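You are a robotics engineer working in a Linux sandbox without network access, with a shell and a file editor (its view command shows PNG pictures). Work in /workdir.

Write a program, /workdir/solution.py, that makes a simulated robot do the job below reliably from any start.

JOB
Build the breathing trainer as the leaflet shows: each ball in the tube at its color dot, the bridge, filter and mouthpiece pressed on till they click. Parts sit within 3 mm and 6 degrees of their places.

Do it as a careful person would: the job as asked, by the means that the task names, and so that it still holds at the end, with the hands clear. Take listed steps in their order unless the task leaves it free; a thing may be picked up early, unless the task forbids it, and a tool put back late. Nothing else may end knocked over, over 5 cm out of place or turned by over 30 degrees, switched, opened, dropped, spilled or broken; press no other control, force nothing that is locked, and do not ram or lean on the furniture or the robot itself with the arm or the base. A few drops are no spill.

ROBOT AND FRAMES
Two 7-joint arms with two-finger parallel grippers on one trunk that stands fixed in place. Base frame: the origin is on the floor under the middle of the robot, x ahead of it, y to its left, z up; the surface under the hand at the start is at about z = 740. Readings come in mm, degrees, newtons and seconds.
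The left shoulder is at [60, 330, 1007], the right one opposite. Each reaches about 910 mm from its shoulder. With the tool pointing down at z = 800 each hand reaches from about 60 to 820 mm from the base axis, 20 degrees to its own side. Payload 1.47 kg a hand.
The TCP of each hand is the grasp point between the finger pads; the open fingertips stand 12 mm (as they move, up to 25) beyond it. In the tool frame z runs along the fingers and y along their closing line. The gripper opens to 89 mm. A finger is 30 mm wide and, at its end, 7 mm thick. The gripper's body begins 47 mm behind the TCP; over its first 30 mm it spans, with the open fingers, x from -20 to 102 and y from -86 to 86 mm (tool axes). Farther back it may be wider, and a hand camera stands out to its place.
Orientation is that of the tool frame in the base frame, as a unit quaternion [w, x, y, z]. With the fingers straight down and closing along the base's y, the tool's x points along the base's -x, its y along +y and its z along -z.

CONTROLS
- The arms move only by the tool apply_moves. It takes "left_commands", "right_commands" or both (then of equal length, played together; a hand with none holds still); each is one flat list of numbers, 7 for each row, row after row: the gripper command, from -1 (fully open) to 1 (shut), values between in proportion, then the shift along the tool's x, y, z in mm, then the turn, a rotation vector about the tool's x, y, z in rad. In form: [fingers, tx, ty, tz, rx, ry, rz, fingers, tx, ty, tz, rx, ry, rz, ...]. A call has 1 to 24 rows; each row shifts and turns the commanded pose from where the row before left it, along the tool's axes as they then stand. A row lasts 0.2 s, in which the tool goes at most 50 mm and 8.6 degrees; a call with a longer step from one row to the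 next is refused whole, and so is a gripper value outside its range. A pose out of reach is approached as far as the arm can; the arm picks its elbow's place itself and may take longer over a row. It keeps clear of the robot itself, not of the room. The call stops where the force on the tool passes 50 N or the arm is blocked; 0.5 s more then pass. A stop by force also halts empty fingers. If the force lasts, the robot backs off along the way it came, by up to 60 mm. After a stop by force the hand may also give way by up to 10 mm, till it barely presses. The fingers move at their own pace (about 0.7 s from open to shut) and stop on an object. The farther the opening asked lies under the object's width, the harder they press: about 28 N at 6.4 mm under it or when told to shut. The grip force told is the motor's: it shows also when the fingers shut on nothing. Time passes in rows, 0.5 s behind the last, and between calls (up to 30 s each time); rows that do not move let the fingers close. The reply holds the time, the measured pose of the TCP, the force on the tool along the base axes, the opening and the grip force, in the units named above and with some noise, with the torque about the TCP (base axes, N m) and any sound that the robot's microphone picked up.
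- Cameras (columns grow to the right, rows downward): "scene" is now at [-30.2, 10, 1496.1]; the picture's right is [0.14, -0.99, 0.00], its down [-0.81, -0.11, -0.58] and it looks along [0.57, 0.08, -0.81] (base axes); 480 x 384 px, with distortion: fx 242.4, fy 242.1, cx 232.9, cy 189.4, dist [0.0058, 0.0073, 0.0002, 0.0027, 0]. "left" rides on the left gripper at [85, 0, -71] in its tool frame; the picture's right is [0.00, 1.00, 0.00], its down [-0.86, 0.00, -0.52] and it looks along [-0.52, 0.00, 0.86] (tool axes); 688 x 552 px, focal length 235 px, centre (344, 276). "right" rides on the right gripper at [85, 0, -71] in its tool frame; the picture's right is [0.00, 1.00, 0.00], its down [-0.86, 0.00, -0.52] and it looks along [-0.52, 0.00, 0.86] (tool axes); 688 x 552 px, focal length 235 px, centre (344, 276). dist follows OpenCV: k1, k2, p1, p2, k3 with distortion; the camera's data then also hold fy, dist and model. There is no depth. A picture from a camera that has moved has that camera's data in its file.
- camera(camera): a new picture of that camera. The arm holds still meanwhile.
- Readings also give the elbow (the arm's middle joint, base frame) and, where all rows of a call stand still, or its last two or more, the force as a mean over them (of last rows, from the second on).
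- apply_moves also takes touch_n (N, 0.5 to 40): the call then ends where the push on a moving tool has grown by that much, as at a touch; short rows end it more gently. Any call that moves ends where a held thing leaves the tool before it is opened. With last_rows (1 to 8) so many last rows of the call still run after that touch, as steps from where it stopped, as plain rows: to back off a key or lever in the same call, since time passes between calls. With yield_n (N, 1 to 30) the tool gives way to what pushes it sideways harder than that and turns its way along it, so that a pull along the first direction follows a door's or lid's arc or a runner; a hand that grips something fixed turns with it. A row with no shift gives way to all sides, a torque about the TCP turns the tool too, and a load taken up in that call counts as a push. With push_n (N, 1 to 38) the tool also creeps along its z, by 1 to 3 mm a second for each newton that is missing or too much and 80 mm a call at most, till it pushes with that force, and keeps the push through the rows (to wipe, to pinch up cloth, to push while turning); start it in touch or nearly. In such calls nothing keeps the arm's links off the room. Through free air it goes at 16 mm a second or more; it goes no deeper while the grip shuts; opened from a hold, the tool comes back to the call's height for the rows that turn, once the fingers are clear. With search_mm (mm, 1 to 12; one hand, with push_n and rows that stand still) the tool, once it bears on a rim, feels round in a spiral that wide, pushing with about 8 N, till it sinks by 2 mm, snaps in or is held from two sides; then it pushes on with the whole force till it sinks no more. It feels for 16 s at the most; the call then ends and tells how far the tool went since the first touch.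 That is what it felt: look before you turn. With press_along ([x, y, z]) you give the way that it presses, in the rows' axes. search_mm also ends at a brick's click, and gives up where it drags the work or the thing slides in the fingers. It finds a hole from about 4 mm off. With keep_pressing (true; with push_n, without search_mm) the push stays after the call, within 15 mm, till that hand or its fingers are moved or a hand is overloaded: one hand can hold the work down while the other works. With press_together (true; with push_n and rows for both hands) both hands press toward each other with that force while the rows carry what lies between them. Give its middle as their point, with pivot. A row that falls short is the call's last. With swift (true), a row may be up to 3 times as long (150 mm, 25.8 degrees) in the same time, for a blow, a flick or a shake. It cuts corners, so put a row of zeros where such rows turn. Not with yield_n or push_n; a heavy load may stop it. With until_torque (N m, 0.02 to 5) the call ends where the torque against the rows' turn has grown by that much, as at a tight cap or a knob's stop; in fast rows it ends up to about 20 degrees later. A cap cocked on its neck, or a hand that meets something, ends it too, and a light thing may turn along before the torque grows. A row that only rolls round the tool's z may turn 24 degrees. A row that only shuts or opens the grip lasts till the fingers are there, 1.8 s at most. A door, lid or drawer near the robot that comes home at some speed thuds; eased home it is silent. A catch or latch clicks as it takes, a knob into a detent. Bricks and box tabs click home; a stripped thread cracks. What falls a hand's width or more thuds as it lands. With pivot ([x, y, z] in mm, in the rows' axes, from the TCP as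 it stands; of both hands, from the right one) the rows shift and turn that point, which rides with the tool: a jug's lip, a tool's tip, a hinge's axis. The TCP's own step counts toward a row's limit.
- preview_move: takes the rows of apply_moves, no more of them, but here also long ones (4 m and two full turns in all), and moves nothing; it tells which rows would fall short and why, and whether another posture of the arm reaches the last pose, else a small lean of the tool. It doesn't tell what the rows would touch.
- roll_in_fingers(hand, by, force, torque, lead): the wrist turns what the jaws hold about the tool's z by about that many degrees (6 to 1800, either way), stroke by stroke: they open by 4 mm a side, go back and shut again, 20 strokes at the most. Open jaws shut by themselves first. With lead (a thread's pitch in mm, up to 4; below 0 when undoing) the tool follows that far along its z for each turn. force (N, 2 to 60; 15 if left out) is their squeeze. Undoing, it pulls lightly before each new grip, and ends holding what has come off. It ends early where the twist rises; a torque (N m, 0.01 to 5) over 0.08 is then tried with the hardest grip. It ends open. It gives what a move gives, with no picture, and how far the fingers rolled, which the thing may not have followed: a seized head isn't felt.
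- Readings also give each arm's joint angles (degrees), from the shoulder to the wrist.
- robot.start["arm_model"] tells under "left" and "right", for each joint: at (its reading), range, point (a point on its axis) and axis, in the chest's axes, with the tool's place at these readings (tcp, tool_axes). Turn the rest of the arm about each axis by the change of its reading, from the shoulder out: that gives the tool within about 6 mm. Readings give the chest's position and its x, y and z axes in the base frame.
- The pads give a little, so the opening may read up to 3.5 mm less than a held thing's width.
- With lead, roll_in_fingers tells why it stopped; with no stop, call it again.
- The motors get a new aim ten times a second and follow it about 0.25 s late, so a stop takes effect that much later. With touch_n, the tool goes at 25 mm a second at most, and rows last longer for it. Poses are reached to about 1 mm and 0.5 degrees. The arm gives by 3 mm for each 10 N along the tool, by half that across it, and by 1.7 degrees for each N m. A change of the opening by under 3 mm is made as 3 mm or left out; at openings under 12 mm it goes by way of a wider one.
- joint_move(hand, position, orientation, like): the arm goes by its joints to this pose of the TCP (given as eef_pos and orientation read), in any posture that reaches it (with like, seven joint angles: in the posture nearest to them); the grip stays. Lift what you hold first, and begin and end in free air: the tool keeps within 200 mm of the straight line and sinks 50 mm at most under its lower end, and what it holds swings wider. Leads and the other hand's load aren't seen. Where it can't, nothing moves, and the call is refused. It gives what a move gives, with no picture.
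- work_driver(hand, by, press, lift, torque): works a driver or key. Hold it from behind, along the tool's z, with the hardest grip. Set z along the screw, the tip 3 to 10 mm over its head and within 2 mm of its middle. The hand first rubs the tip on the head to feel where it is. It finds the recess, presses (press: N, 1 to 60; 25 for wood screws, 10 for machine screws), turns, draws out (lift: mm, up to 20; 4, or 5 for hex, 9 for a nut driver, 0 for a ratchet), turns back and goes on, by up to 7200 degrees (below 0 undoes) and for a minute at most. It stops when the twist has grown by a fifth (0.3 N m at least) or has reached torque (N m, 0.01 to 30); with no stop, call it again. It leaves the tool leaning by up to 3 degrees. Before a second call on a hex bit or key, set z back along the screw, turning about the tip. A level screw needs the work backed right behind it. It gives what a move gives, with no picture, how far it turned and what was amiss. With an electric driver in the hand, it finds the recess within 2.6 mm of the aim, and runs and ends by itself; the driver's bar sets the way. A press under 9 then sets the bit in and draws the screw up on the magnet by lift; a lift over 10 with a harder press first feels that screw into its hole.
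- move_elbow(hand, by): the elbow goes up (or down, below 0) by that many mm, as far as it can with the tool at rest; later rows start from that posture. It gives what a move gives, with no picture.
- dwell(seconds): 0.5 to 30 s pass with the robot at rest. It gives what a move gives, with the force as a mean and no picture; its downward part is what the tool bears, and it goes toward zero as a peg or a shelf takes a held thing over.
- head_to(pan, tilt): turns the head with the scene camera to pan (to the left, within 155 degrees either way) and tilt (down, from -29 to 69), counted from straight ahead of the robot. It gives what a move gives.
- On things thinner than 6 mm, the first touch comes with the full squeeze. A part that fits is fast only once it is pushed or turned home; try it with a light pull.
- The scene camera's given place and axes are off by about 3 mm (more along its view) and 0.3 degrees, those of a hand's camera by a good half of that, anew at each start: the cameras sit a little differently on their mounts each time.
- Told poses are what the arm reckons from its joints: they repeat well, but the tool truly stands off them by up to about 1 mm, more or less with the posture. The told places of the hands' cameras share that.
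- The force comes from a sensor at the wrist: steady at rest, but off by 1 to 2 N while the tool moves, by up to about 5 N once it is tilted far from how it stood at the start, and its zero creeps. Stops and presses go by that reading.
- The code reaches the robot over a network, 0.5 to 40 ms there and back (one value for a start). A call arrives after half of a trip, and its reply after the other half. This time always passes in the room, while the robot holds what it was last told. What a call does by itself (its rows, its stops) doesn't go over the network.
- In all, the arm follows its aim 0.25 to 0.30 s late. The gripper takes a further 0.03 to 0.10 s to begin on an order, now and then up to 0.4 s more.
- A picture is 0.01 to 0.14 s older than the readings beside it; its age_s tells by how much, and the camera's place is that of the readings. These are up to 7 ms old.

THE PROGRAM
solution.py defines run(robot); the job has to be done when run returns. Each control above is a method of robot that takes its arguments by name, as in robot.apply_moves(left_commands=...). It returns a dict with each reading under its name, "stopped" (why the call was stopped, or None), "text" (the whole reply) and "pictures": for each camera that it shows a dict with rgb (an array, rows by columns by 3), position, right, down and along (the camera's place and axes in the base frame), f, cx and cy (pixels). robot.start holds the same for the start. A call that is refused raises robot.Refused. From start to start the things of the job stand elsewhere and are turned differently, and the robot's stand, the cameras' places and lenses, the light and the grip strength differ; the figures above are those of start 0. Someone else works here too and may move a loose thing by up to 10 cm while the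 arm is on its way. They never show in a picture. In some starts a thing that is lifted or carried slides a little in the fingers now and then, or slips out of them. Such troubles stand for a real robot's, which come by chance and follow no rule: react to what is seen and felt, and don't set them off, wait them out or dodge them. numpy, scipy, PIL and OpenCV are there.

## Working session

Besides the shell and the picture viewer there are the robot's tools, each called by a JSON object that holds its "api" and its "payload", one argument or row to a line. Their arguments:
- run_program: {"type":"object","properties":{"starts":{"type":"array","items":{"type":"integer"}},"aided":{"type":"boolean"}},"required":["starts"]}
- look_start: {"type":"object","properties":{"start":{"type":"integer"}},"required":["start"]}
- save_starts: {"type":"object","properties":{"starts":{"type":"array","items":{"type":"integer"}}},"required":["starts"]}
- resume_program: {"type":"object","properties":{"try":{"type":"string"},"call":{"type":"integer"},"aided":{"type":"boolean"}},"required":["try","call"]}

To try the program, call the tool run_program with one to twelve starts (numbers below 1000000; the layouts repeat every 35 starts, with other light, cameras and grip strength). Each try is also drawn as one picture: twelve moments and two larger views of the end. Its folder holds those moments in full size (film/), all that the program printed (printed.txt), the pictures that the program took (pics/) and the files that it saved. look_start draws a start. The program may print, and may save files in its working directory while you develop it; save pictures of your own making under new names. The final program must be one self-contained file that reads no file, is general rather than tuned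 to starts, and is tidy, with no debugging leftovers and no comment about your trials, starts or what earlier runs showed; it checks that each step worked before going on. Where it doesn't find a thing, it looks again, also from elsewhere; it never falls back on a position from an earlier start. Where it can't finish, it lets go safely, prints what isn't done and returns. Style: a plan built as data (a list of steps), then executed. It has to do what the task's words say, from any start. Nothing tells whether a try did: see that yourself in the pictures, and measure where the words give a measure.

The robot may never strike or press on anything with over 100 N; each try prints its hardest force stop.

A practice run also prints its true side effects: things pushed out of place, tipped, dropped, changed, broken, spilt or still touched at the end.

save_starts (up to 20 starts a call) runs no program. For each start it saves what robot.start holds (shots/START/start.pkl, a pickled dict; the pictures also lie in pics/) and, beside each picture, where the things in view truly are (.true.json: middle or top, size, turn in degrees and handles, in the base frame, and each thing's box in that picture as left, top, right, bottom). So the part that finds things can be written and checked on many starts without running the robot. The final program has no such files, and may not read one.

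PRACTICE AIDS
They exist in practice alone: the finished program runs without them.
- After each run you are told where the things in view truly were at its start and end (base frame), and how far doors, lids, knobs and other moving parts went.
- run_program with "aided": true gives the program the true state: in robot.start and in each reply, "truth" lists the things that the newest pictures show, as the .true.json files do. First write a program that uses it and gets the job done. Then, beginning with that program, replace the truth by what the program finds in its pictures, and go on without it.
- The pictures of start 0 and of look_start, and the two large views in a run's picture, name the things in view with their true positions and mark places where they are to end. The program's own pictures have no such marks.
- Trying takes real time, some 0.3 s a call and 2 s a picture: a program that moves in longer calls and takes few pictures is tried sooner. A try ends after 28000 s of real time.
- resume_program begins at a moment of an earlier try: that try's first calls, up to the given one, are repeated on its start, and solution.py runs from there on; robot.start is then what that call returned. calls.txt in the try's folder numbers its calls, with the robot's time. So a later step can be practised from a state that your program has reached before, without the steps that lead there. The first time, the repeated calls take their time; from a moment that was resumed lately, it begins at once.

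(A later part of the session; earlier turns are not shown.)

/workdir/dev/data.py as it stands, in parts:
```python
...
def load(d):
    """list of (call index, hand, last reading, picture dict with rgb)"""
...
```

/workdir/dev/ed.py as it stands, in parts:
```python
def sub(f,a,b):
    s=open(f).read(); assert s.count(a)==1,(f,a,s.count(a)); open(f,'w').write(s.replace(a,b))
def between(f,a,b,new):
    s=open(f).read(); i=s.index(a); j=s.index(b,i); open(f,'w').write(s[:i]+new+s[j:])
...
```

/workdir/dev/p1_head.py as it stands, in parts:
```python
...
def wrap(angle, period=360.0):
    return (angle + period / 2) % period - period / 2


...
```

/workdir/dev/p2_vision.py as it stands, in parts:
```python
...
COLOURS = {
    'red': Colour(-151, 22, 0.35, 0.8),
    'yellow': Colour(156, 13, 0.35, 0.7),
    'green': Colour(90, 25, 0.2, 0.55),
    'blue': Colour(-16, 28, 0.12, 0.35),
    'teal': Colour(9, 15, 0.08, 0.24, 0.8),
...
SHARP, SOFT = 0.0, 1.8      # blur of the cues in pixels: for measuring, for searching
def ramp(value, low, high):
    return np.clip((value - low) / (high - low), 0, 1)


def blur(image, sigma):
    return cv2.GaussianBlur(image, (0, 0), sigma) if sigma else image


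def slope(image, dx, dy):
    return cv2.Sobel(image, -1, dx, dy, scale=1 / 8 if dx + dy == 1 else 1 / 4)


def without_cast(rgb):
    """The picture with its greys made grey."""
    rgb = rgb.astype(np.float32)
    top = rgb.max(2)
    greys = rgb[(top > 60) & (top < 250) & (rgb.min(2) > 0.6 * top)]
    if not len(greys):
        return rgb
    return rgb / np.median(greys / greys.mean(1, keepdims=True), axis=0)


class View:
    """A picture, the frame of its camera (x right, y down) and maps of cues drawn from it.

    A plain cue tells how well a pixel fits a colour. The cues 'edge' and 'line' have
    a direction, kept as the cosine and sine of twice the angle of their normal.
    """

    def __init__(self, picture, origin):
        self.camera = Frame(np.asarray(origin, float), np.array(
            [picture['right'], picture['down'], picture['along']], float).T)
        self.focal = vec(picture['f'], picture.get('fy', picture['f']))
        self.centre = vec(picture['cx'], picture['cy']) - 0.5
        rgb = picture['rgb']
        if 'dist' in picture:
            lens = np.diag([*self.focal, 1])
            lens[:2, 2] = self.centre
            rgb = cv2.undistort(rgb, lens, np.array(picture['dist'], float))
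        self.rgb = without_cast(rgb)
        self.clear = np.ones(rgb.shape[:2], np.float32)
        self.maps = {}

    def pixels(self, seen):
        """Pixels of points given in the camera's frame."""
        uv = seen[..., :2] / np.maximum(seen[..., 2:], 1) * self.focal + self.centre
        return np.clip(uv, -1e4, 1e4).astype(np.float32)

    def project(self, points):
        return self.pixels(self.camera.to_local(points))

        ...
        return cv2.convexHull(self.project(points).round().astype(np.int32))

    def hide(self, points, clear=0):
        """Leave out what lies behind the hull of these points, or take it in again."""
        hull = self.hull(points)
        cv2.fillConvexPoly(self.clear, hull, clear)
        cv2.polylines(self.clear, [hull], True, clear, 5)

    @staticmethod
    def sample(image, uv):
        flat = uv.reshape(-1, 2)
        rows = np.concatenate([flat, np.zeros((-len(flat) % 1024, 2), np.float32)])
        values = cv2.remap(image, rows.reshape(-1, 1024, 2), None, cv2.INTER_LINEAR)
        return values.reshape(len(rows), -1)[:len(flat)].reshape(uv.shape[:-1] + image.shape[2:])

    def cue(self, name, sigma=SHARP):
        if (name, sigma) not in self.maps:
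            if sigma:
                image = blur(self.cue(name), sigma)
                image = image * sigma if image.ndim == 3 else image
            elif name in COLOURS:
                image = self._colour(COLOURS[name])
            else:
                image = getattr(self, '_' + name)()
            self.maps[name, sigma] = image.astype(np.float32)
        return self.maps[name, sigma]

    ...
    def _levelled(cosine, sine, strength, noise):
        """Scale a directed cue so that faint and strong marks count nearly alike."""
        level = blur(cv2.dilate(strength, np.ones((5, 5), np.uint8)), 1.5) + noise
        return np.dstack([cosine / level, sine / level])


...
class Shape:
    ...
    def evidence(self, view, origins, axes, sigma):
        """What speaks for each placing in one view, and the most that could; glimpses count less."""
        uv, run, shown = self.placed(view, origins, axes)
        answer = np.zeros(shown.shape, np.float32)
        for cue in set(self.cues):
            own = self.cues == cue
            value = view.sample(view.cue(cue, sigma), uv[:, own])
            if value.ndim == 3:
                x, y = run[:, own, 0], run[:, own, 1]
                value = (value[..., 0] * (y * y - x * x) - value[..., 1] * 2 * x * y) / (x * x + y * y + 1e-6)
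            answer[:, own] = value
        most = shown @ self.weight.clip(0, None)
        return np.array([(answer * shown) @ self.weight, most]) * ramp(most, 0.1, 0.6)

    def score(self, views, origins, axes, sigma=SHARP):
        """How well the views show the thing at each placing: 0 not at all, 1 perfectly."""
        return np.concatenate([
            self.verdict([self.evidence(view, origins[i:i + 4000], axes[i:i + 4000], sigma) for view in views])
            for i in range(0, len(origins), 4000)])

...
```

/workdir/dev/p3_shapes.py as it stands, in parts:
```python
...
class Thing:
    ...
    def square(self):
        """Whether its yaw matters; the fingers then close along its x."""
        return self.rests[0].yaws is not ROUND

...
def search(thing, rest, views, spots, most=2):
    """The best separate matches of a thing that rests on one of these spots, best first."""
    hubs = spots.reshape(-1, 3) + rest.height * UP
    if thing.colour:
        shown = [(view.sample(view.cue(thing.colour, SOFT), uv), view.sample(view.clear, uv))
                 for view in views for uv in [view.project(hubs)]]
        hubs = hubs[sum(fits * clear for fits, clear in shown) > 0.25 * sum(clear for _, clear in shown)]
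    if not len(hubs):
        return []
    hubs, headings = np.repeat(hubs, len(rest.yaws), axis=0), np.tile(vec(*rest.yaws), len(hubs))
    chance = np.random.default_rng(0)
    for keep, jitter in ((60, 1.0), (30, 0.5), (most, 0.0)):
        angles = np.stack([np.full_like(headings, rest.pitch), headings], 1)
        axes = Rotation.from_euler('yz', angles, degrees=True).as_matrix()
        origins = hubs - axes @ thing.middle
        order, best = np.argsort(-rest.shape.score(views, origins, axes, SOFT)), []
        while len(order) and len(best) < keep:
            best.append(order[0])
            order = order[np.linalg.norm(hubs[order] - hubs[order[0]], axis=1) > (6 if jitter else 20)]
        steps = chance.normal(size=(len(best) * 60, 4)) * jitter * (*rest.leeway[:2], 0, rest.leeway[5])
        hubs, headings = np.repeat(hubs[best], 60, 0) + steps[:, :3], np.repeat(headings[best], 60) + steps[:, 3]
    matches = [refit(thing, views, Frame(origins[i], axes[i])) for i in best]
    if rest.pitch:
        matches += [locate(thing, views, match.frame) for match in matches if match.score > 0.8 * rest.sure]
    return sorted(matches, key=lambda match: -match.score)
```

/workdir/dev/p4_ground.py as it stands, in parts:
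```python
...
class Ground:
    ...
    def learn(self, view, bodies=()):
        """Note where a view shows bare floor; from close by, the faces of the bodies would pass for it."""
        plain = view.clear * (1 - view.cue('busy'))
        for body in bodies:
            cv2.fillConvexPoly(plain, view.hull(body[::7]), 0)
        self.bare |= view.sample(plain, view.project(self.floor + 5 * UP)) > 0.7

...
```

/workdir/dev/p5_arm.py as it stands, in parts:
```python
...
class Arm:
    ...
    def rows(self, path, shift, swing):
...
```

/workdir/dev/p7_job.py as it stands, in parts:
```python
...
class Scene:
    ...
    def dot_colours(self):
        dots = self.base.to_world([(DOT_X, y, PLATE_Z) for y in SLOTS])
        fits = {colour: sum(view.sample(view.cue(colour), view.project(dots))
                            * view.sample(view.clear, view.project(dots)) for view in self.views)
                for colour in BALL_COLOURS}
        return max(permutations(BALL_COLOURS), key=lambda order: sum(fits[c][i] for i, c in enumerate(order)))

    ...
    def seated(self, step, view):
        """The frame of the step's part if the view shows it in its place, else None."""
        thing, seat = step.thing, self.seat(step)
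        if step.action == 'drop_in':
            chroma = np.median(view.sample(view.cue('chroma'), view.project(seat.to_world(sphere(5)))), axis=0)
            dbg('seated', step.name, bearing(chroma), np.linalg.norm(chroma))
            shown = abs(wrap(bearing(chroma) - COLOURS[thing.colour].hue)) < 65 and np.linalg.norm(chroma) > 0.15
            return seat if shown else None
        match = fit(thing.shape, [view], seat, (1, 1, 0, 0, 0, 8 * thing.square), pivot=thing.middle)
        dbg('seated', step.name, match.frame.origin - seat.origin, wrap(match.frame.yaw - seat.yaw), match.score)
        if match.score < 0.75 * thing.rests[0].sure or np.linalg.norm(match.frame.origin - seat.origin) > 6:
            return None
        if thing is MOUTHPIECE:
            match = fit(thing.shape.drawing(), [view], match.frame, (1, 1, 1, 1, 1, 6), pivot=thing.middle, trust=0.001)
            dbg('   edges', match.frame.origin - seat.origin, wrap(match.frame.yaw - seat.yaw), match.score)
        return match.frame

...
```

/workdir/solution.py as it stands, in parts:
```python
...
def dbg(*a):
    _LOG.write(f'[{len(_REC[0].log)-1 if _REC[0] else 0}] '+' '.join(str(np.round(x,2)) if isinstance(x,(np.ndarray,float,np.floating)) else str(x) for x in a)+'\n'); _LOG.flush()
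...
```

```bash
cd /workdir && cat dev/p5_arm.py; cat dev/lab.py; free -m; nproc; cat /sys/fs/cgroup/memory.max 2>/dev/null; cat /sys/fs/cgroup/memory.events 2>/dev/null; tail -2 runs/026_start30[0135]/dbg.txt
```

```text
# ------------------------------------------------------------------ an arm

@lru_cache
def hand_points(opening):
    in_sight, rest = hand_blocks(round(opening))
    return np.vstack(in_sight + rest)


class Arm:
    """Moves one hand through poses, and keeps track of the pose last asked of it."""

    HOME_JOINTS = [-6, -38, 0, 135, 0, 83, -126]
    ROW_SHIFT, ROW_TURN, ROWS = 40, 8, 24
    WRIST_BEHIND, WRIST_ASIDE = 247, 76
    WRIST = block((-200, 40, 100, -60, 60), (-245, 20, 122, -85, 85), 18)

    def __init__(self, robot, name):
        self.robot, self.name, self.reply = robot, name, robot.start
        self.side = 1 if name == 'left' else -1
        self.shoulder = vec(60, 330 * self.side, 1007)
        self.home = Pose(vec(350, 360 * self.side, 1050), 60 * self.side, 0)
        self.aim, self.asked = self.home, self.home.frame
        self.opening = FULL_OPENING
        self.lens = None        # where the camera truly sits on the tool
        self.sounds = ''

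    def call(self, control, **arguments):
        self.reply = control(**arguments)
        self.sounds += ' '.join(line for line in self.reply['text'].splitlines() if line.startswith('heard'))

    def reading(self, name):
        return np.array(self.reply[f'{self.name}_{name}'])

    @property
    def width(self):
        return float(self.reading('width'))

    @property
    def tool(self):
        axes = Rotation.from_quat(self.reading('orientation'), scalar_first=True).as_matrix()
        return Frame(self.reading('eef_pos'), axes)

    def posed(self, point, yaw, tilt=0):
        """A pose with its yaw counted so that the wrist needn't turn through its stop."""
        outward = bearing(point - self.shoulder)
        return Pose(point, outward + self.side * (self.side * (yaw - outward) % 360), tilt)

    def stretch(self, pose):
        """How far from the shoulder the wrist has to be."""
        x, y, z = pose.frame.to_local(self.shoulder)
        return math.hypot(z + self.WRIST_BEHIND, math.hypot(x, y) - self.WRIST_ASIDE)

    def bulk(self, pose, points):
        """Where these points of the tool are in this pose, and the wrist's housing, which juts toward the shoulder."""
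        wrist = self.WRIST @ turn(180 + pose.yaw - bearing(self.shoulder - pose.point)).T
        return pose.frame.to_world(np.vstack([points, wrist]))

    def ceiling(self, pose, wish):
        """The wished height, or the nearest one below it at which this pose is in easy reach."""
        heights = np.arange(wish, pose.point[2], -10)
        return next((z for z in heights if self.stretch(pose.at_height(z)) < 615), pose.point[2])

    def strain(self, pose):
        """A cost for poses near the end of the arm's reach or the wrist's stop, or far from the usual yaw."""
        turned, stretch = self.side * (pose.yaw - bearing(pose.point - self.shoulder)), self.stretch(pose)
        return abs(turned - 90) / 90 + max(0, stretch - 580) / 8 + 100 * (not 22 < turned < 335 or stretch > 640)

    def rows(self, path, shift, swing):
        rows, pose, frame = [], self.aim, self.asked
        for goal in path:
            count = max(1, math.ceil(np.linalg.norm(goal.point - pose.point) / shift),
                        math.ceil(math.hypot(goal.yaw - pose.yaw, goal.tilt - pose.tilt) / swing))
            for i in range(1, count + 1):
                waypoint = pose.toward(goal, i / count)
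                step, frame = frame.inverse().times(waypoint.frame), waypoint.frame
                rows.append((waypoint, [1 - 2 * self.opening / FULL_OPENING, *step.origin,
                                        *Rotation.from_matrix(step.axes).as_rotvec()]))
            pose = goal
        return rows

    def commands(self, rows):
        return {self.name + '_commands': [float(value) for _, row in rows for value in row]}

    def reaches(self, *path):
        rows = self.rows(path, 1000, 50)
        if len(rows) > self.ROWS:
            return False
        try:
            return 'every row is in reach' in self.robot.preview_move(**self.commands(rows))['text']
        except self.robot.Refused:
            return False

    def take_as_asked(self, tool):
        """Count the moves to come from where the tool truly is."""
        yaw = self.aim.yaw + wrap(tool.yaw - self.aim.yaw)
        self.aim, self.asked = Pose(tool.origin, yaw, tilt_for(tool.axes[2])), tool

    def play(self, path, shift, **options):
        """Go through the poses; tell why the arm stopped, if it did."""
        rows = self.rows(path, shift, self.ROW_TURN)
        for i in range(0, len(rows), self.ROWS):
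            part = rows[i:i + self.ROWS]
            self.call(self.robot.apply_moves, **self.commands(part), **options)
            self.aim, self.asked = part[-1][0], part[-1][0].frame
            if self.reply['stopped']:
                self.aim = min((pose for pose, _ in part), key=lambda pose: (
                    np.linalg.norm(pose.point - self.tool.origin) + abs(wrap(pose.yaw - self.tool.yaw))))
                self.take_as_asked(self.tool)
                return self.reply['stopped']
        return None

    def move(self, *path, shift=ROW_SHIFT):
        stopped = self.play(path, shift)
        if stopped:
            raise Setback(f'the {self.name} arm {stopped}')
        if np.linalg.norm(self.tool.origin - self.aim.point) > 6:
            self.take_as_asked(self.tool)
            raise Setback(f'the {self.name} arm fell short')

    def feel(self, goal, force, shift=5):
        """Move until the tool touches something; tell whether it did."""
        stopped = self.play([goal], shift, touch_n=force) or ''
        if 'blocked' in stopped:
            raise Setback(f'the {self.name} arm {stopped}')
        return bool(stopped)

    def set_fingers(self, opening):
        self.opening = opening
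        self.play([self.aim], self.ROW_SHIFT)

    def rest(self):
        """Stand still; give the force on the tool."""
        self.call(self.robot.dwell, seconds=0.5)
        return self.reading('force')

    def go_home(self):
        frame = self.home.frame
        self.call(self.robot.joint_move, hand=self.name, position=frame.origin.tolist(), like=self.HOME_JOINTS,
                  orientation=Rotation.from_matrix(frame.axes).as_quat(scalar_first=True).tolist())
        self.aim, self.asked = self.home, frame

    def snapshot(self):
        """A picture taken at rest, and the tool's frame in it."""
        self.rest()
        picture = self.robot.camera(camera=self.name)['pictures'][self.name]
        axes = np.array([picture['right'], picture['down'], picture['along']]).T @ CAMERA_MOUNT.axes.T
        self.take_as_asked(Frame(self.reading('eef_pos'), Rotation.from_matrix(axes).as_matrix()))
        return picture, self.asked

    def gauge_camera(self, snapshots):
        """Find where the camera sits from where the open fingers show in its pictures."""
        axes = dict(zip(('right', 'down', 'along'), CAMERA_MOUNT.axes.T))
        views = [View({**picture, **axes}, CAMERA_MOUNT.origin) for picture, _ in snapshots]
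        match = fit(FINGERS, views, Frame(np.zeros(3), np.eye(3)), (2, 2, 2, 0, 0, 0))
        self.lens = CAMERA_MOUNT.origin - match.frame.origin

    def view(self, snapshot):
        picture, tool = snapshot
        view = View(picture, tool.to_world(self.lens))
        for part in hand_blocks(round(self.width))[0]:
            view.hide(tool.to_world(part))
        return view

    def look(self):
        return self.view(self.snapshot())
# offline bench: loads the solution parts into one namespace
import sys,glob,os
sys.path.insert(0,'/workdir/dev')
from data import *
def dbg(*a): pass
for _f in sorted(glob.glob('/workdir/dev/p[0-9]_*.py')): exec(compile(open(_f).read(),_f,'exec'))
np.set_printoptions(suppress=True,linewidth=200,precision=2)
CAM_AXES=np.array([[0,1,0],[-0.856,0,-0.517],[-0.517,0,0.856]]).T
def overlay(view,items,centre=None,size=120,sc=4,base=None):
    """items: [(shape,frame)] -> zoomed picture, turned 180"""
    if centre is None:
        uv=items[0][0].placed(view,items[0][1].origin[None],items[0][1].axes[None])[0][0]; centre=(uv.min(0)+uv.max(0))/2
    c=np.round(centre).astype(int); o=c-size//2
    src=view.rgb if base is None else base
    src=src*(0.6+0.4*view.clear[...,None])
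    im=cv2.warpAffine(np.clip(src,0,255).astype(np.uint8),np.array([[sc,0,-o[0]*sc],[0,sc,-o[1]*sc]],float),(int(size*sc),int(size*sc)),flags=cv2.INTER_CUBIC)
    for sh,fr in items:
        uv,run,shown=[a[0] for a in sh.placed(view,fr.origin[None],fr.axes[None])]
        for p,s,cue,w in zip(uv,shown,sh.cues,sh.weight):
            if s>0.5: cv2.circle(im,tuple(np.round((p-o)*sc*16).astype(int).tolist()),20,(255,0,255) if cue in('edge','line') else (0,255,0) if w>0 else (255,80,0),-1,cv2.LINE_AA,4)
    return np.ascontiguousarray(im[::-1,::-1])
def sheet(ims,cols,out='/tmp/m.png',labels=None):
    h,w=ims[0].shape[:2]; W=np.zeros((h*((len(ims)+cols-1)//cols),w*cols,3),np.uint8)
    for i,im in enumerate(ims):
        im=im.copy()
        if labels: cv2.putText(im,str(labels[i]),(3,14),0,0.45,(255,255,0),1,cv2.LINE_AA)
        W[i//cols*h:i//cols*h+h,i%cols*w:i%cols*w+w]=im
    Image.fromarray(W).save(out)
I0=Frame(np.zeros(3),np.eye(3))
def toolview(p):
    q=dict(p); q['right'],q['down'],q['along']=CAMERA_MOUNT.axes.T
    return View(q,CAMERA_MOUNT.origin)
def gauge(pics): return -fit(FINGERS,[toolview(p) for p in pics],I0,[2,2,2,0,0,0]).frame.origin
def mkview(h,r,p,off):
    cam=np.array([p['right'],p['down'],p['along']]).T
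    tool=Frame(np.array(r[h+'_eef_pos']),cam@CAMERA_MOUNT.axes.T)
    v=View(p,tool.to_world(CAMERA_MOUNT.origin+off)); v.tool=tool; v.hand=h; v.width=r[h+'_width']
    for b in hand_blocks(round(r[h+'_width']))[0]: v.hide(tool.to_world(b))
    return v
import pickle
def views5(s,h):
    b,L=pickle.load(open(f'/workdir/runs/005_start{s}/log.pkl','rb')); L=[x for x in L if x[0]==h]
    off=gauge([p for _,_,p in L[:4]]); return Frame(vec(b[0],b[1],749),np.eye(3)),[mkview(*x,off) for x in L]
def views8(s):
    log,P=load(f'/workdir/runs/008_start{s}'); out={}
    for h in ('left','right'):
        L=[x[1:] for x in P if x[1]==h]; off=gauge([p for _,_,p in L[:2]]); out[h]=[mkview(*x,off) for x in L]; out[h+'off']=off
    out['scene']=View(P[0][3],P[0][3]['position']); return out
S8=(36,38,40,44,46,59,62,64,66,68)
THINGS={t.name:t for t in (BOARD,LEAFLET,BASE,TUBE,BRIDGE,FILTER,MOUTHPIECE,*BALLS.values())}
class Run:
    def __init__(s,key):
        s.dir=glob.glob(f'/workdir/runs/{key}*')[0]; s.log,P=load(s.dir); s.P={c:(h,r,p) for c,h,r,p in P}; s.off={}
        for l in open(s.dir+'/dbg.txt'):
            w=l.replace('[',' ').replace(']',' ').split()
            if len(w)>2 and w[1]=='lens': s.off[w[2]]=vec(*map(float,w[3:6]))
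        f=s.dir+'/fits.pkl'; s.fits=pickle.load(open(f,'rb')) if os.path.exists(f) else []
    def view(s,c):
        h,r,p=s.P[c]; return mkview(h,r,p,s.off[h])
    def tool(s,c):
        h,r,p=s.P[c]; return s.view(c).tool
               total        used        free      shared  buff/cache   available
Mem:            3984         343        3667          13         194        3641
Swap:              0           0           0
2tail: option used in invalid context -- 2
```

```bash
cd /workdir && cat dev/data.py dev/build.sh dev/py dev/sum.sh dev/ed.py; ls runs | tail -32; df -h . | tail -1
```

```text
import pickle,glob,json,os,numpy as np
from PIL import Image
def load(d):
    """list of (call index, hand, last reading, picture dict with rgb)"""
    log=pickle.load(open(d+'/rec.pkl','rb'))
    files=sorted((f for f in glob.glob(d+'/pics/*.png') if not os.path.basename(f).startswith('000_')),key=lambda f:int(os.path.basename(f).split('_')[0]))
    out=[];last=log[0][2];k=0
    for i,(n,kw,r) in enumerate(log):
        if i==0 or isinstance(r,tuple): continue
        if n=='camera':
            h=kw['camera']; p=dict(r['pictures'][h])
            assert files[k].endswith(h+'.png'),(files[k],h)
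            p['rgb']=np.array(Image.open(files[k]).convert('RGB')); p['file']=files[k]; k+=1
            out.append((i,h,last,p))
        elif 'left_eef_pos' in r: last=r
    return log,out
def truth(start):
    T={}
    for f in glob.glob(f'/workdir/shots/{start%35}/pics/*scene.true.json'):
        for t in json.load(open(f))['things']: T.setdefault(t['name'],[]).append(t)
    return T
def truth(start):
    seen={}
    for f in glob.glob(f'/workdir/shots/{start%35}/pics/*.true.json'):
        for t in json.load(open(f))['things']: seen[t['name'],tuple(t['centre'])]=t
    for d in glob.glob(f'/workdir/runs/008_start*'):
        if int(d.split('start')[1])%35==start%35:
            for n,k,r in pickle.load(open(d+'/rec.pkl','rb')):
                if isinstance(r,dict):
                    for t in r.get('truth',[]):
                        if not any(a==t['name'] and np.linalg.norm(np.subtract(c,t['centre']))<8 for a,c in seen): seen[t['name'],tuple(t['centre'])]=t
    T={}
    for (n,c),t in seen.items(): T.setdefault(n,[]).append(t)
    return T
#!/bin/bash
# build.sh [final | N]   (N: dev build that takes the first N steps as done, for resume_program)
cd /workdir
if [ "$1" = final ]; then cat dev/p[0-9]_*.py | grep -v '^ *dbg(' > solution.py; else cat dev/p[0-9]_*.py dev/rec.py > solution.py
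 if [ -n "$1" ]; then cat >> solution.py <<P
_init=Scene.__init__
def _i(s,*a):
    _init(s,*a); s.done=s.plan[:$1]
Scene.__init__=_i
_co=Job.carry_out
Job.carry_out=lambda s,step: step in s.scene.plan[:$1] or _co(s,step)
P
 fi
fi
python -c "import ast;ast.parse(open('solution.py').read())" && wc -l solution.py
#!/bin/bash
cd /workdir; rm -f /tmp/m.png; PYTHONPATH=/workdir/dev:$PYTHONPATH OMP_NUM_THREADS=1 OPENBLAS_NUM_THREADS=1 exec python "$@"
#!/bin/bash
# sum.sh RUN : short summary of each start's dbg
for d in /workdir/runs/$1*; do echo "== $(basename $d)"; grep -E "SETBACK|Traceback|Error|wall|snap$" $d/dbg.txt | cut -c1-150; echo "threads: $(grep -c thread $d/dbg.txt) surveys: $(grep -c '] survey' $d/dbg.txt)"; done
def sub(f,a,b):
    s=open(f).read(); assert s.count(a)==1,(f,a,s.count(a)); open(f,'w').write(s.replace(a,b))
def between(f,a,b,new):
    s=open(f).read(); i=s.index(a); j=s.index(b,i); open(f,'w').write(s[:i]+new+s[j:])
H,V,S,G,A,P,J=['/workdir/dev/'+n+'.py' for n in 'p1_head p2_vision p3_shapes p4_ground p5_arm p6_plan p7_job'.split()]
021_start218
022_start216
023_start219
023_start220
023_start221
023_start222
023_start223
023_start224
023_start225
023_start241
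024_start226
024_start227
024_start228
024_start229
024_start230
024_start231
024_start232
024_start233
025_start235
025_start236
025_start238
025_start240
025_start242
025_start243
025_start244
025_start264
026_start300
026_start301
026_start302
026_start303
026_start304
026_start305
/dev/vda        252G  3.7G   78G   5% /
```

```bash
cd /workdir && grep -n -E "survey|SETBACK|DROP|FAILED" runs/026_start305/dbg.txt | cut -c1-170 | head -40
```

```text
20:[23] survey [('red ball', [243.0, -257.0, 751.0], 0), ('yellow ball', [288.0, 151.0, 760.0], 0), ('green ball', [346.0, -288.0, 760.0], 0), ('bridge', [275.0, -99.0, 7
44:[69] DROP tube row 8 [-50.38  16.29 194.83]
45:[70] SETBACK something is in the way of the left hand
61:[91] survey [('red ball', [243.0, -257.0, 751.0], 0), ('yellow ball', [288.0, 151.0, 760.0], 0), ('green ball', [346.0, -288.0, 760.0], 0), ('bridge', [276.0, -99.0, 7
93:[146] DROP tube row 4 [-49.66 -16.46 214.33]
94:[147] SETBACK something is in the way of the left hand
107:[168] survey [('red ball', [242.0, -257.0, 751.0], 0), ('yellow ball', [288.0, 151.0, 760.0], 0), ('green ball', [346.0, -289.0, 760.0], 0), ('filter', [405.0, -220.0
120:[188] survey [('red ball', [243.0, -257.0, 751.0], 0), ('yellow ball', [288.0, 150.0, 760.0], 0), ('green ball', [347.0, -288.0, 760.0], 0), ('filter', [405.0, -219.0
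133:[208] survey [('red ball', [243.0, -257.0, 751.0], 0), ('yellow ball', [289.0, 150.0, 760.0], 0), ('green ball', [346.0, -288.0, 760.0], 0), ('filter', [405.0, -220.0
134:[208] SETBACK the tube is not to be seen
147:[229] survey [('red ball', [243.0, -257.0, 751.0], 0), ('yellow ball', [288.0, 151.0, 760.0], 0), ('green ball', [346.0, -288.0, 760.0], 0), ('filter', [405.0, -219.0
160:[249] survey [('red ball', [243.0, -257.0, 751.0], 0), ('yellow ball', [288.0, 151.0, 760.0], 0), ('green ball', [347.0, -288.0, 760.0], 0), ('filter', [405.0, -219.0
173:[269] survey [('red ball', [243.0, -257.0, 751.0], 0), ('yellow ball', [288.0, 150.0, 760.0], 0), ('green ball', [347.0, -288.0, 760.0], 0), ('filter', [405.0, -219.0
174:[269] SETBACK the tube is not to be seen
175:[270] FAILED tube at the yellow dot
189:[290] survey [('red ball', [243.0, -257.0, 751.0], 0), ('yellow ball', [288.0, 150.0, 760.0], 0), ('green ball', [346.0, -288.0, 760.0], 0), ('filter', [405.0, -219.0
199:[308] SETBACK the left arm stopped in row 24 (left hand): the held thing left the tool; the commanded pose is now the measured one
212:[329] survey [('red ball', [242.0, -257.0, 751.0], 0), ('yellow ball', [288.0, 151.0, 760.0], 0), ('green ball', [346.0, -288.0, 760.0], 0), ('filter', [405.0, -219.0
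225:[349] survey [('red ball', [243.0, -257.0, 751.0], 0), ('yellow ball', [288.0, 150.0, 760.0], 0), ('green ball', [346.0, -288.0, 760.0], 0), ('filter', [405.0, -219.0
238:[369] survey [('red ball', [243.0, -257.0, 751.0], 0), ('yellow ball', [288.0, 150.0, 760.0], 0), ('green ball', [347.0, -288.0, 760.0], 0), ('filter', [405.0, -219.0
239:[369] SETBACK the tube is not to be seen
252:[390] survey [('red ball', [243.0, -257.0, 751.0], 0), ('yellow ball', [288.0, 151.0, 760.0], 0), ('green ball', [346.0, -288.0, 760.0], 0), ('filter', [405.0, -220.0
265:[410] survey [('red ball', [243.0, -257.0, 751.0], 0), ('yellow ball', [288.0, 150.0, 760.0], 0), ('green ball', [347.0, -288.0, 760.0], 0), ('filter', [405.0, -219.0
278:[430] survey [('red ball', [243.0, -257.0, 751.0], 0), ('yellow ball', [289.0, 150.0, 760.0], 0), ('green ball', [347.0, -288.0, 760.0], 0), ('filter', [405.0, -220.0
279:[430] SETBACK the tube is not to be seen
280:[431] FAILED tube at the green dot
293:[451] survey [('red ball', [243.0, -257.0, 751.0], 0), ('yellow ball', [288.0, 150.0, 760.0], 0), ('green ball', [346.0, -288.0, 760.0], 0), ('filter', [405.0, -220.0
301:[464] DROP red ball row 13 [-44.83 -10.78 149.74]
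302:[465] SETBACK the right arm dropped it on purpose
315:[486] survey [('yellow ball', [288.0, 151.0, 760.0], 0), ('green ball', [346.0, -288.0, 760.0], 0), ('filter', [405.0, -219.0, 768.0], 0), ('mouthpiece', [409.0, -283
333:[523] DROP yellow ball row 16 [-15.45 -16.87 163.48]
334:[524] SETBACK the left arm dropped it on purpose
345:[545] survey [('green ball', [346.0, -289.0, 760.0], 0), ('filter', [405.0, -220.0, 768.0], 0), ('mouthpiece', [409.0, -283.0, 792.0], 0), ('bridge', [276.0, -98.0, 7
356:[565] survey [('green ball', [346.0, -288.0, 760.0], 0), ('filter', [405.0, -219.0, 768.0], 0), ('mouthpiece', [409.0, -283.0, 792.0], 0), ('bridge', [276.0, -98.0, 7
367:[585] survey [('green ball', [347.0, -288.0, 760.0], 0), ('filter', [406.0, -219.0, 768.0], 0), ('mouthpiece', [409.0, -283.0, 792.0], 0), ('bridge', [276.0, -98.0, 7
368:[585] SETBACK the yellow ball is not to be seen
379:[606] survey [('green ball', [346.0, -288.0, 760.0], 0), ('filter', [406.0, -220.0, 768.0], 0), ('mouthpiece', [409.0, -283.0, 792.0], 0), ('bridge', [276.0, -99.0, 7
390:[626] survey [('green ball', [347.0, -288.0, 760.0], 0), ('filter', [405.0, -219.0, 768.0], 0), ('mouthpiece', [409.0, -283.0, 792.0], 0), ('bridge', [276.0, -98.0, 7
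401:[646] survey [('green ball', [346.0, -288.0, 760.0], 0), ('filter', [406.0, -219.0, 768.0], 0), ('mouthpiece', [409.0, -283.0, 792.0], 0), ('bridge', [276.0, -98.0, 7
402:[646] SETBACK the yellow ball is not to be seen
```

```bash
cd /workdir && cp -r dev /tmp/dev_before_mem && cd dev && python - <<'E'
from ed import *
between(V,"def without_cast(rgb):","class View:",'''def colour_cast(rgb):
    """How strongly red, green and blue show in a picture's greys."""
    top = rgb.max(2)
    greys = rgb[(top > 60) & (top < 250) & (rgb.min(2) > 0.6 * top)]
    return np.median(greys / greys.mean(1, keepdims=True), axis=0) if len(greys) else np.ones(3)


''')
sub(V,'''    a direction, kept as the cosine and sine of twice the angle of their normal.
    """

''','''    a direction, kept as the cosine and sine of twice the angle of their normal.
    """

    ZERO, ONE = 128, 70     # to save memory, the maps are kept in bytes

''')
sub(V,'''        self.rgb = without_cast(rgb)
''','''        self.raw, self.cast = rgb, colour_cast(rgb).astype(np.float32)
''')
between(V,"    def cue(self, name, sigma=SHARP):","    @staticmethod\n    def _levelled",'''    def read(self, cue, uv, sigma=SHARP):
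        """The values of a cue at these pixels."""
        if (cue, sigma) not in self.maps:
            image = self.colour(cue) if cue in COLOURS else getattr(self, cue)()
            soft = blur(image, SOFT) * (SOFT if image.ndim == 3 else 1)
            for each, values in ((SHARP, image), (SOFT, soft)):
                self.maps[cue, each] = np.rint(values * self.ONE + self.ZERO).clip(0, 255).astype(np.uint8)
        return (self.sample(self.maps[cue, sigma], uv) - np.float32(self.ZERO)) / self.ONE

    def rgb(self):
        return self.raw / self.cast

    def chroma(self):
        red, green, blue = cv2.split(blur(self.rgb(), 0.6))
        grey = (red + green + blue) / 3 + 8
        return np.dstack([(blue - red) / grey, 1.15 * (green - (red + blue) / 2) / grey])

    def tint(self):
        return np.hypot(*cv2.split(self.chroma()))

    def light(self):
        return np.log(sum(cv2.split(self.rgb())) / 3 + 12)

    def colour(self, name):
        colour, (x, y) = COLOURS[name], cv2.split(self.chroma())
        off, tint = wrap(np.degrees(np.arctan2(y, x)) - colour.hue) / colour.spread, np.hypot(x, y)
        strength = ramp(tint, colour.faint, colour.full) - ramp(tint, colour.strongest, colour.strongest + 0.2)
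        return strength * np.exp(-np.square(off * off))

    def warm(self):
        return self.colour('red') + self.colour('yellow') + self.colour('green')

    def white(self):
        light = self.light()
        return ramp(light - blur(light, 14), -0.1, 0.2) * ramp(self.tint(), 0.25, 0.15)

    def black(self):
        return ramp(self.rgb().max(2), 110, 50)

    def busy(self):
        """Where the picture shows anything but bare table or board."""
        light = blur(self.light(), 1.0)
        detail = abs(light - blur(light, 2.0))
        rough = (detail > 0.008 + 3 * np.median(detail)).astype(np.uint8)
        rough = cv2.morphologyEx(rough, cv2.MORPH_CLOSE, cv2.getStructuringElement(cv2.MORPH_ELLIPSE, (13, 13)))
        return np.maximum(rough, self.tint() > 0.25)

    def edge(self):
        image = blur(self.rgb(), 0.6)
        gx, gy = slope(image, 1, 0), slope(image, 0, 1)
        xx, yy, xy = (gx * gx).mean(2), (gy * gy).mean(2), (gx * gy).mean(2)
        return self._levelled(xx - yy, 2 * xy, xx + yy, 4.0 ** 2)

    def line(self, width=1.0):
        image = blur(self.light(), 0.7 * width)
        xx, yy, xy = slope(image, 2, 0), slope(image, 0, 2), slope(image, 1, 1)
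        spread = np.hypot(xx - yy, 2 * xy) + 1e-6
        flank = np.hypot(slope(image, 1, 0), slope(image, 0, 1)) / width
        trough = np.clip(np.minimum(xx + yy, spread) - 0.5 * flank, 0, None)
        return self._levelled((xx - yy) / spread * trough, 2 * xy / spread * trough, trough, 0.03 / width ** 2)

    def band(self):
        return self.line(2.5)

''')
sub(V,"value = view.sample(view.cue(cue, sigma), uv[:, own])","value = view.read(cue, uv[:, own], sigma)")
sub(V,"origins[i:i + 4000], axes[i:i + 4000]","origins[i:i + 1000], axes[i:i + 1000]")
sub(V,"range(0, len(origins), 4000)","range(0, len(origins), 1000)")
sub(V,'''        values = cv2.remap(image, rows.reshape(-1, 1024, 2), None, cv2.INTER_LINEAR)''','''        values = cv2.remap(image, rows.reshape(-1, 1024, 2), None, cv2.INTER_LINEAR)''')
sub(S,"shown = [(view.sample(view.cue(thing.colour, SOFT), uv), view.sample(view.clear, uv))","shown = [(view.read(thing.colour, uv, SOFT), view.sample(view.clear, uv))")
sub(G,"view.cue('busy')","view.busy()")
sub(J,'''sum(view.sample(view.cue(colour), view.project(dots))
                            * view.sample(view.clear, view.project(dots)) for view in self.views)''','''sum(view.read(colour, view.project(dots)) * view.sample(view.clear, view.project(dots))
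                            for view in self.views)''')
sub(J,"view.sample(view.cue('chroma'), ","view.sample(view.chroma(), ")
sub('/workdir/dev/lab.py',"src=view.rgb if","src=view.rgb() if")
E
grep -n "\.cue(\|\.rgb\b" *.py | grep -v "rgb()" ; cd ..; dev/py dev/mem.py 026_start305 148 208
```

```text
geo.py:7:        s.rgb=np.array(Image.open(path+'.png').convert('RGB'))
geo.py:21:        return cv2.remap(s.rgb,uv[...,0],uv[...,1],cv2.INTER_CUBIC)
import (87, 87)
loaded (141, 271)
glimpse (152, 271) 1.152795762
4 views (202, 271) net 61 16.8 s [('red ball', [242.5, -256.7, 751.0]), ('yellow ball', [288.1, 150.5, 760.0]), ('green ball', [346.2, -288.4, 760.0]), ('bridge', [275.6, -98.3, 759.5]), ('filter', [405.0, -219.6, 768.5]), ('mouthpiece', [408.6, -283.2, 791.5])]
8 views (252, 271) net 111 16.7 s [('red ball', [242.5, -256.6, 751.0]), ('yellow ball', [288.1, 150.2, 760.0]), ('green ball', [346.6, -288.2, 760.0]), ('bridge', [275.7, -98.2, 759.5]), ('filter', [405.1, -219.4, 768.5]), ('mouthpiece', [409.0, -282.9, 791.5])]
12 views (299, 307) net 158 25.6 s [('red ball', [242.8, -256.9, 751.0]), ('yellow ball', [288.5, 150.2, 760.0]), ('green ball', [346.5, -288.5, 760.0]), ('bridge', [275.9, -98.1, 759.5]), ('filter', [405.4, -219.5, 768.5]), ('mouthpiece', [409.0, -283.1, 791.5])]
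[(np.str_('band'), 0.0), (np.str_('band'), 1.8), (np.str_('blue'), 0.0), (np.str_('blue'), 1.8), (np.str_('edge'), 0.0), (np.str_('edge'), 1.8), ('green', 0.0), ('green', 1.8), (np.str_('line'), 0.0), (np.str_('line'), 1.8), ('red', 0.0), ('red', 1.8), ('teal', 0.0), ('teal', 1.8), (np.str_('warm'), 0.0), (np.str_('warm'), 1.8), (np.str_('white'), 0.0), (np.str_('white'), 1.8), ('yellow', 0.0), ('yellow', 1.8)] 9.874176
```

```bash
cd /workdir && cat > dev/replay.py <<'E'
# replay.py RUN [solution] : feed a run's recorded replies to a (dev) build; its dbg goes to /tmp/replay/dbg.txt
import sys,os,glob,pickle,resource,time,numpy as np
from PIL import Image
d=glob.glob(f'/workdir/runs/{sys.argv[1]}*')[0]; src=sys.argv[2] if len(sys.argv)>2 else '/workdir/solution.py'
log=pickle.load(open(d+'/rec.pkl','rb'))
files=sorted((f for f in glob.glob(d+'/pics/*.png') if not os.path.basename(f).startswith('000_')),key=lambda f:int(os.path.basename(f).split('_')[0]))
class Off(BaseException): pass
class Robot:
    class Refused(Exception): pass
    def __init__(s):
        s.i=0; s.k=0; s.start=log[0][2]
        for c,p in s.start['pictures'].items(): p['rgb']=np.array(Image.open(glob.glob(f'{d}/pics/000_{c}.png')[0] if glob.glob(f'{d}/pics/000_{c}.png') else files[0]).convert('RGB'))
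    def __getattr__(s,n):
        def call(**k):
            s.i+=1
            if s.i>=len(log) or log[s.i][0]!=n: raise Off(f'call {s.i}: {n}, recorded {log[s.i][0] if s.i<len(log) else None}')
            r=log[s.i][2]
            if isinstance(r,tuple): raise s.Refused(r[1])
            if n=='camera':
                r=dict(r,pictures={k['camera']:dict(r['pictures'][k['camera']],rgb=np.array(Image.open(files[s.k]).convert('RGB')))}); s.k+=1
            return r
        return call
os.makedirs('/tmp/replay',exist_ok=True); os.chdir('/tmp/replay')
ns={'__name__':'__main__'}; exec(compile(open(src).read(),src,'exec'),ns); R=Robot()
try: ns['run'](R); print('ended at',R.i,'of',len(log)-1)
except Off as e: print('diverged:',e)
print('peak MB',resource.getrusage(0).ru_maxrss//1024,'cpu',round(time.process_time()))
E
dev/build.sh && dev/py dev/replay.py 025_start243; paste -d'\n' <(grep -E "in hand|\] base|seated|host|hover|edges" runs/025_start243/dbg.txt | cut -c1-130) <(grep -E "in hand|\] base|seated|host|hover|edges" /tmp/replay/dbg.txt | cut -c1-130) | head -70
```

```text
1719 solution.py
diverged: call 49: apply_moves, recorded preview_move
peak MB 197 cpu 21
[23] base [407.85 -79.88 749.  ] 0.24 0.78
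[23] base [407.86 -79.89 749.  ] 0.2 0.78
[31] hover mouthpiece [ 436.68 -359.58  757.64] -58.09 101.38 shift 1.16 score 0.43
[31] hover mouthpiece [ 436.68 -359.58  757.62] -58.08 101.39 shift 1.17 score 0.43
[41] in hand mouthpiece foot off [ 1.39 -0.42  0.01] turn [-0.8  -0.69 -8.68] score 0.24 0.25 w 24.3 
[41] in hand mouthpiece foot off [ 1.85 -0.45 -0.06] turn [ -0.73  -1.19 -10.19] score 0.25 0.25 w 24.3 
[56] hover tube [351.58  31.74 801.5 ] 0.0 0.0 shift 1.08 score 0.39

[66] in hand tube foot off [0.   0.59 0.04] turn [ 0.37  0.09 -0.  ] score 0.35 0.37 w 27.5 

[66] base [408.39 -80.04 749.  ] 0.28 0.78

[70] in hand tube foot off [ 0.05 -0.1  -0.05] turn [ 0.06 -0.05  0.  ] score 0.35 0.35 w 27.5 

[70] base [408.37 -79.98 749.  ] 0.29 0.79

[82] seated tube at the red dot [ 0.17 -0.24  0.  ] 0.0 0.28

[87] hover tube [503.74   9.66 801.5 ] 0.0 0.0 shift 0.32 score 0.37

[97] in hand tube foot off [0.3  0.51 0.09] turn [ 0.39 -0.12  0.  ] score 0.33 0.33 w 28.2 

[97] base [408.13 -80.02 749.  ] 0.42 0.77

[101] in hand tube foot off [-0.11 -0.29 -0.1 ] turn [-0.12  0.04  0.  ] score 0.31 0.31 w 28.2 

[101] base [408.28 -80.07 749.  ] 0.08 0.79

[113] seated tube at the yellow dot [ 0.02 -0.13  0.  ] 0.0 0.31

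[118] hover tube [376.5  112.67 801.5 ] 0.0 0.0 shift 0.42 score 0.41

[128] in hand tube foot off [0.46 0.14 0.14] turn [ 0.14 -0.09  0.  ] score 0.31 0.31 w 28.2 

[128] base [408.32 -80.06 749.  ] -0.02 0.74

[131] in hand tube foot off [-0.26 -0.04 -0.1 ] turn [-0.02  0.12 -0.  ] score 0.31 0.31 w 28.2 

[131] base [408.36 -79.75 749.  ] -0.13 0.63

[143] seated tube at the green dot [ 0.52 -1.01  0.  ] 0.0 0.3

[150] hover red ball [ 307.45 -307.22  760.  ] 0.0 0.0 shift 1.47 score 0.79

[160] base [407.42 -79.97 749.  ] 0.08 0.75

[169] seated red ball in its tube -127.64 0.69

[176] hover yellow ball [280.55  94.02 760.  ] 0.0 0.0 shift 0.95 score 0.8

[186] base [407.75 -79.56 749.  ] 0.33 0.76

[195] seated yellow ball in its tube 166.32 0.59

[202] hover green ball [ 270.41 -220.07  760.  ] 0.0 0.0 shift 0.46 score 0.78

[212] base [407.28 -79.52 749.  ] 0.23 0.74

[221] seated green ball in its tube 60.93 0.78

[228] hover bridge [304.7  -60.09 759.5 ] 0.67 0.0 shift 0.24 score 0.61

[238] in hand bridge foot off [ 3.   -0.01 -0.06] turn [-0.02  0.55  0.  ] score 0.34 0.3 w 32.0 

[238] base [408.9  -80.61 749.  ] 0.11 0.74

[258] seated bridge on the tubes [ 1.13 -0.1   0.  ] 0.09 0.41

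[265] hover filter [ 376.11 -204.53  768.5 ] 0.0 0.0 shift 0.39 score 0.61
```

```bash
cd /workdir && grep -L "spot" runs/025*/dbg.txt runs/024*/dbg.txt; R=$(basename $(dirname $(grep -L "spot" runs/025*/dbg.txt | head -1))); echo $R; dev/py dev/replay.py $R;  paste -d'\n' <(grep -E "in hand|\] base|seated|host|hover|edges" runs/$R/dbg.txt | cut -c1-130) <(grep -E "in hand|\] base|seated|host|hover|edges" /tmp/replay/dbg.txt | cut -c1-130) | grep -v '^$' | tail -50
```

```text
runs/025_start264/dbg.txt
runs/024_start229/dbg.txt
025_start264
diverged: call 24: apply_moves, recorded preview_move
peak MB 186 cpu 18
[23] base [409.37  71.1  749.  ] 0.04 0.59
[23] base [409.4   71.09 749.  ] 0.02 0.59
[30] hover tube [383.22 185.22 801.5 ] 0.0 0.0 shift 0.49 score 0.38
[40] in hand tube foot off [-0.02 -0.09 -0.07] turn [-0.17  0.15 -0.  ] score 0.38 0.38 w 27.4 
[40] base [407.42  68.14 749.  ] -0.28 0.75
[44] in hand tube foot off [-0.06 -0.25 -0.1 ] turn [-0.14  0.09 -0.  ] score 0.32 0.32 w 27.4 
[44] base [407.89  69.45 749.  ] -0.25 0.77
[56] seated tube at the red dot [-0.6  -0.63  0.  ] 0.0 0.28
[61] hover tube [488.51 210.21 801.5 ] 0.0 0.0 shift 1.52 score 0.37
[71] in hand tube foot off [-0.29  0.89  0.06] turn [ 0.53  0.25 -0.  ] score 0.32 0.33 w 28.1 
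[71] base [407.85  68.38 749.  ] -0.38 0.75
[75] in hand tube foot off [-0.05 -0.45 -0.1 ] turn [-0.21  0.03  0.  ] score 0.3 0.31 w 28.1 
[75] base [407.95  68.93 749.  ] -0.44 0.78
[87] seated tube at the yellow dot [-0.43  0.71  0.  ] 0.0 0.28
[92] hover tube [419.57 288.74 801.5 ] 0.0 0.0 shift 0.7 score 0.45
[102] in hand tube foot off [ 0.19  0.8  -0.03] turn [ 0.5   0.01 -0.  ] score 0.29 0.29 w 28.1 
[102] base [408.32  68.63 749.  ] -0.64 0.73
[105] in hand tube foot off [ 0.03  0.09 -0.12] turn [0.04 0.05 0.  ] score 0.32 0.33 w 28.1 
[105] base [408.36  69.04 749.  ] -0.71 0.61
[121] seated tube at the green dot [ 0.76 -0.12  0.  ] 0.0 0.3
[128] hover red ball [ 320.03 -128.94  760.  ] 0.0 0.0 shift 0.56 score 0.77
[141] base [408.64  70.11 749.  ] -0.08 0.75
[150] seated red ball in its tube -115.0 0.64
[157] hover yellow ball [261.5  276.14 760.  ] 0.0 0.0 shift 1.1 score 0.85
[167] base [407.24  69.8  749.  ] -0.38 0.75
[176] seated yellow ball in its tube 167.26 0.49
[183] hover green ball [257.56  37.26 760.  ] 0.0 0.0 shift 1.82 score 0.75
[193] base [408.76  70.85 749.  ] -0.39 0.76
[202] seated green ball in its tube 46.32 0.77
[209] hover bridge [305.41  89.31 759.5 ] -1.48 0.0 shift 1.24 score 0.64
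[219] in hand bridge foot off [ 1.24 -0.03  0.06] turn [-0.05 -1.53  0.  ] score 0.31 0.31 w 32.0 
[219] base [408.12  67.69 749.  ] -0.4 0.68
[236] seated bridge on the tubes [0.27 0.22 0.  ] 1.05 0.38
[243] hover filter [ 388.93 -103.55  768.5 ] 0.0 0.0 shift 1.35 score 0.62
[253] in hand filter foot off [-1.06 -0.18  0.07] turn [-0.26  0.78  0.  ] score 0.4 0.4 w 45.7 
[253] base [409.26  69.99 749.  ] -0.18 0.73
[257] in hand filter foot off [ 0.03 -0.06 -0.04] turn [-0.06  0.01 -0.  ] score 0.37 0.37 w 45.7 
[257] base [409.21  69.83 749.  ] -0.19 0.69
[305] seated filter on the port [-0.15  0.21  0.  ] 0.0 0.67
[310] hover mouthpiece [ 460.37 -139.41  791.5 ] 4.29 0.0 shift 0.83 score 0.5
[320] in hand mouthpiece foot off [0.77 0.01 0.07] turn [-0.1  -0.35 -2.84] score 0.37 0.37 w 16.9 
[320] host [ 1.04 -0.51  0.  ] 0.68
[324] in hand mouthpiece foot off [-0.01  0.01  0.04] turn [ 0.04  0.01 -0.16] score 0.4 0.4 w 16.9 
[324] host [-0.56  0.42  0.  ] 0.68
[344] seated mouthpiece on the filter [0.11 0.12 0.  ] 0.35 0.56
[344]    edges [ 0.58 -0.63 -0.32] 0.66 0.47
```

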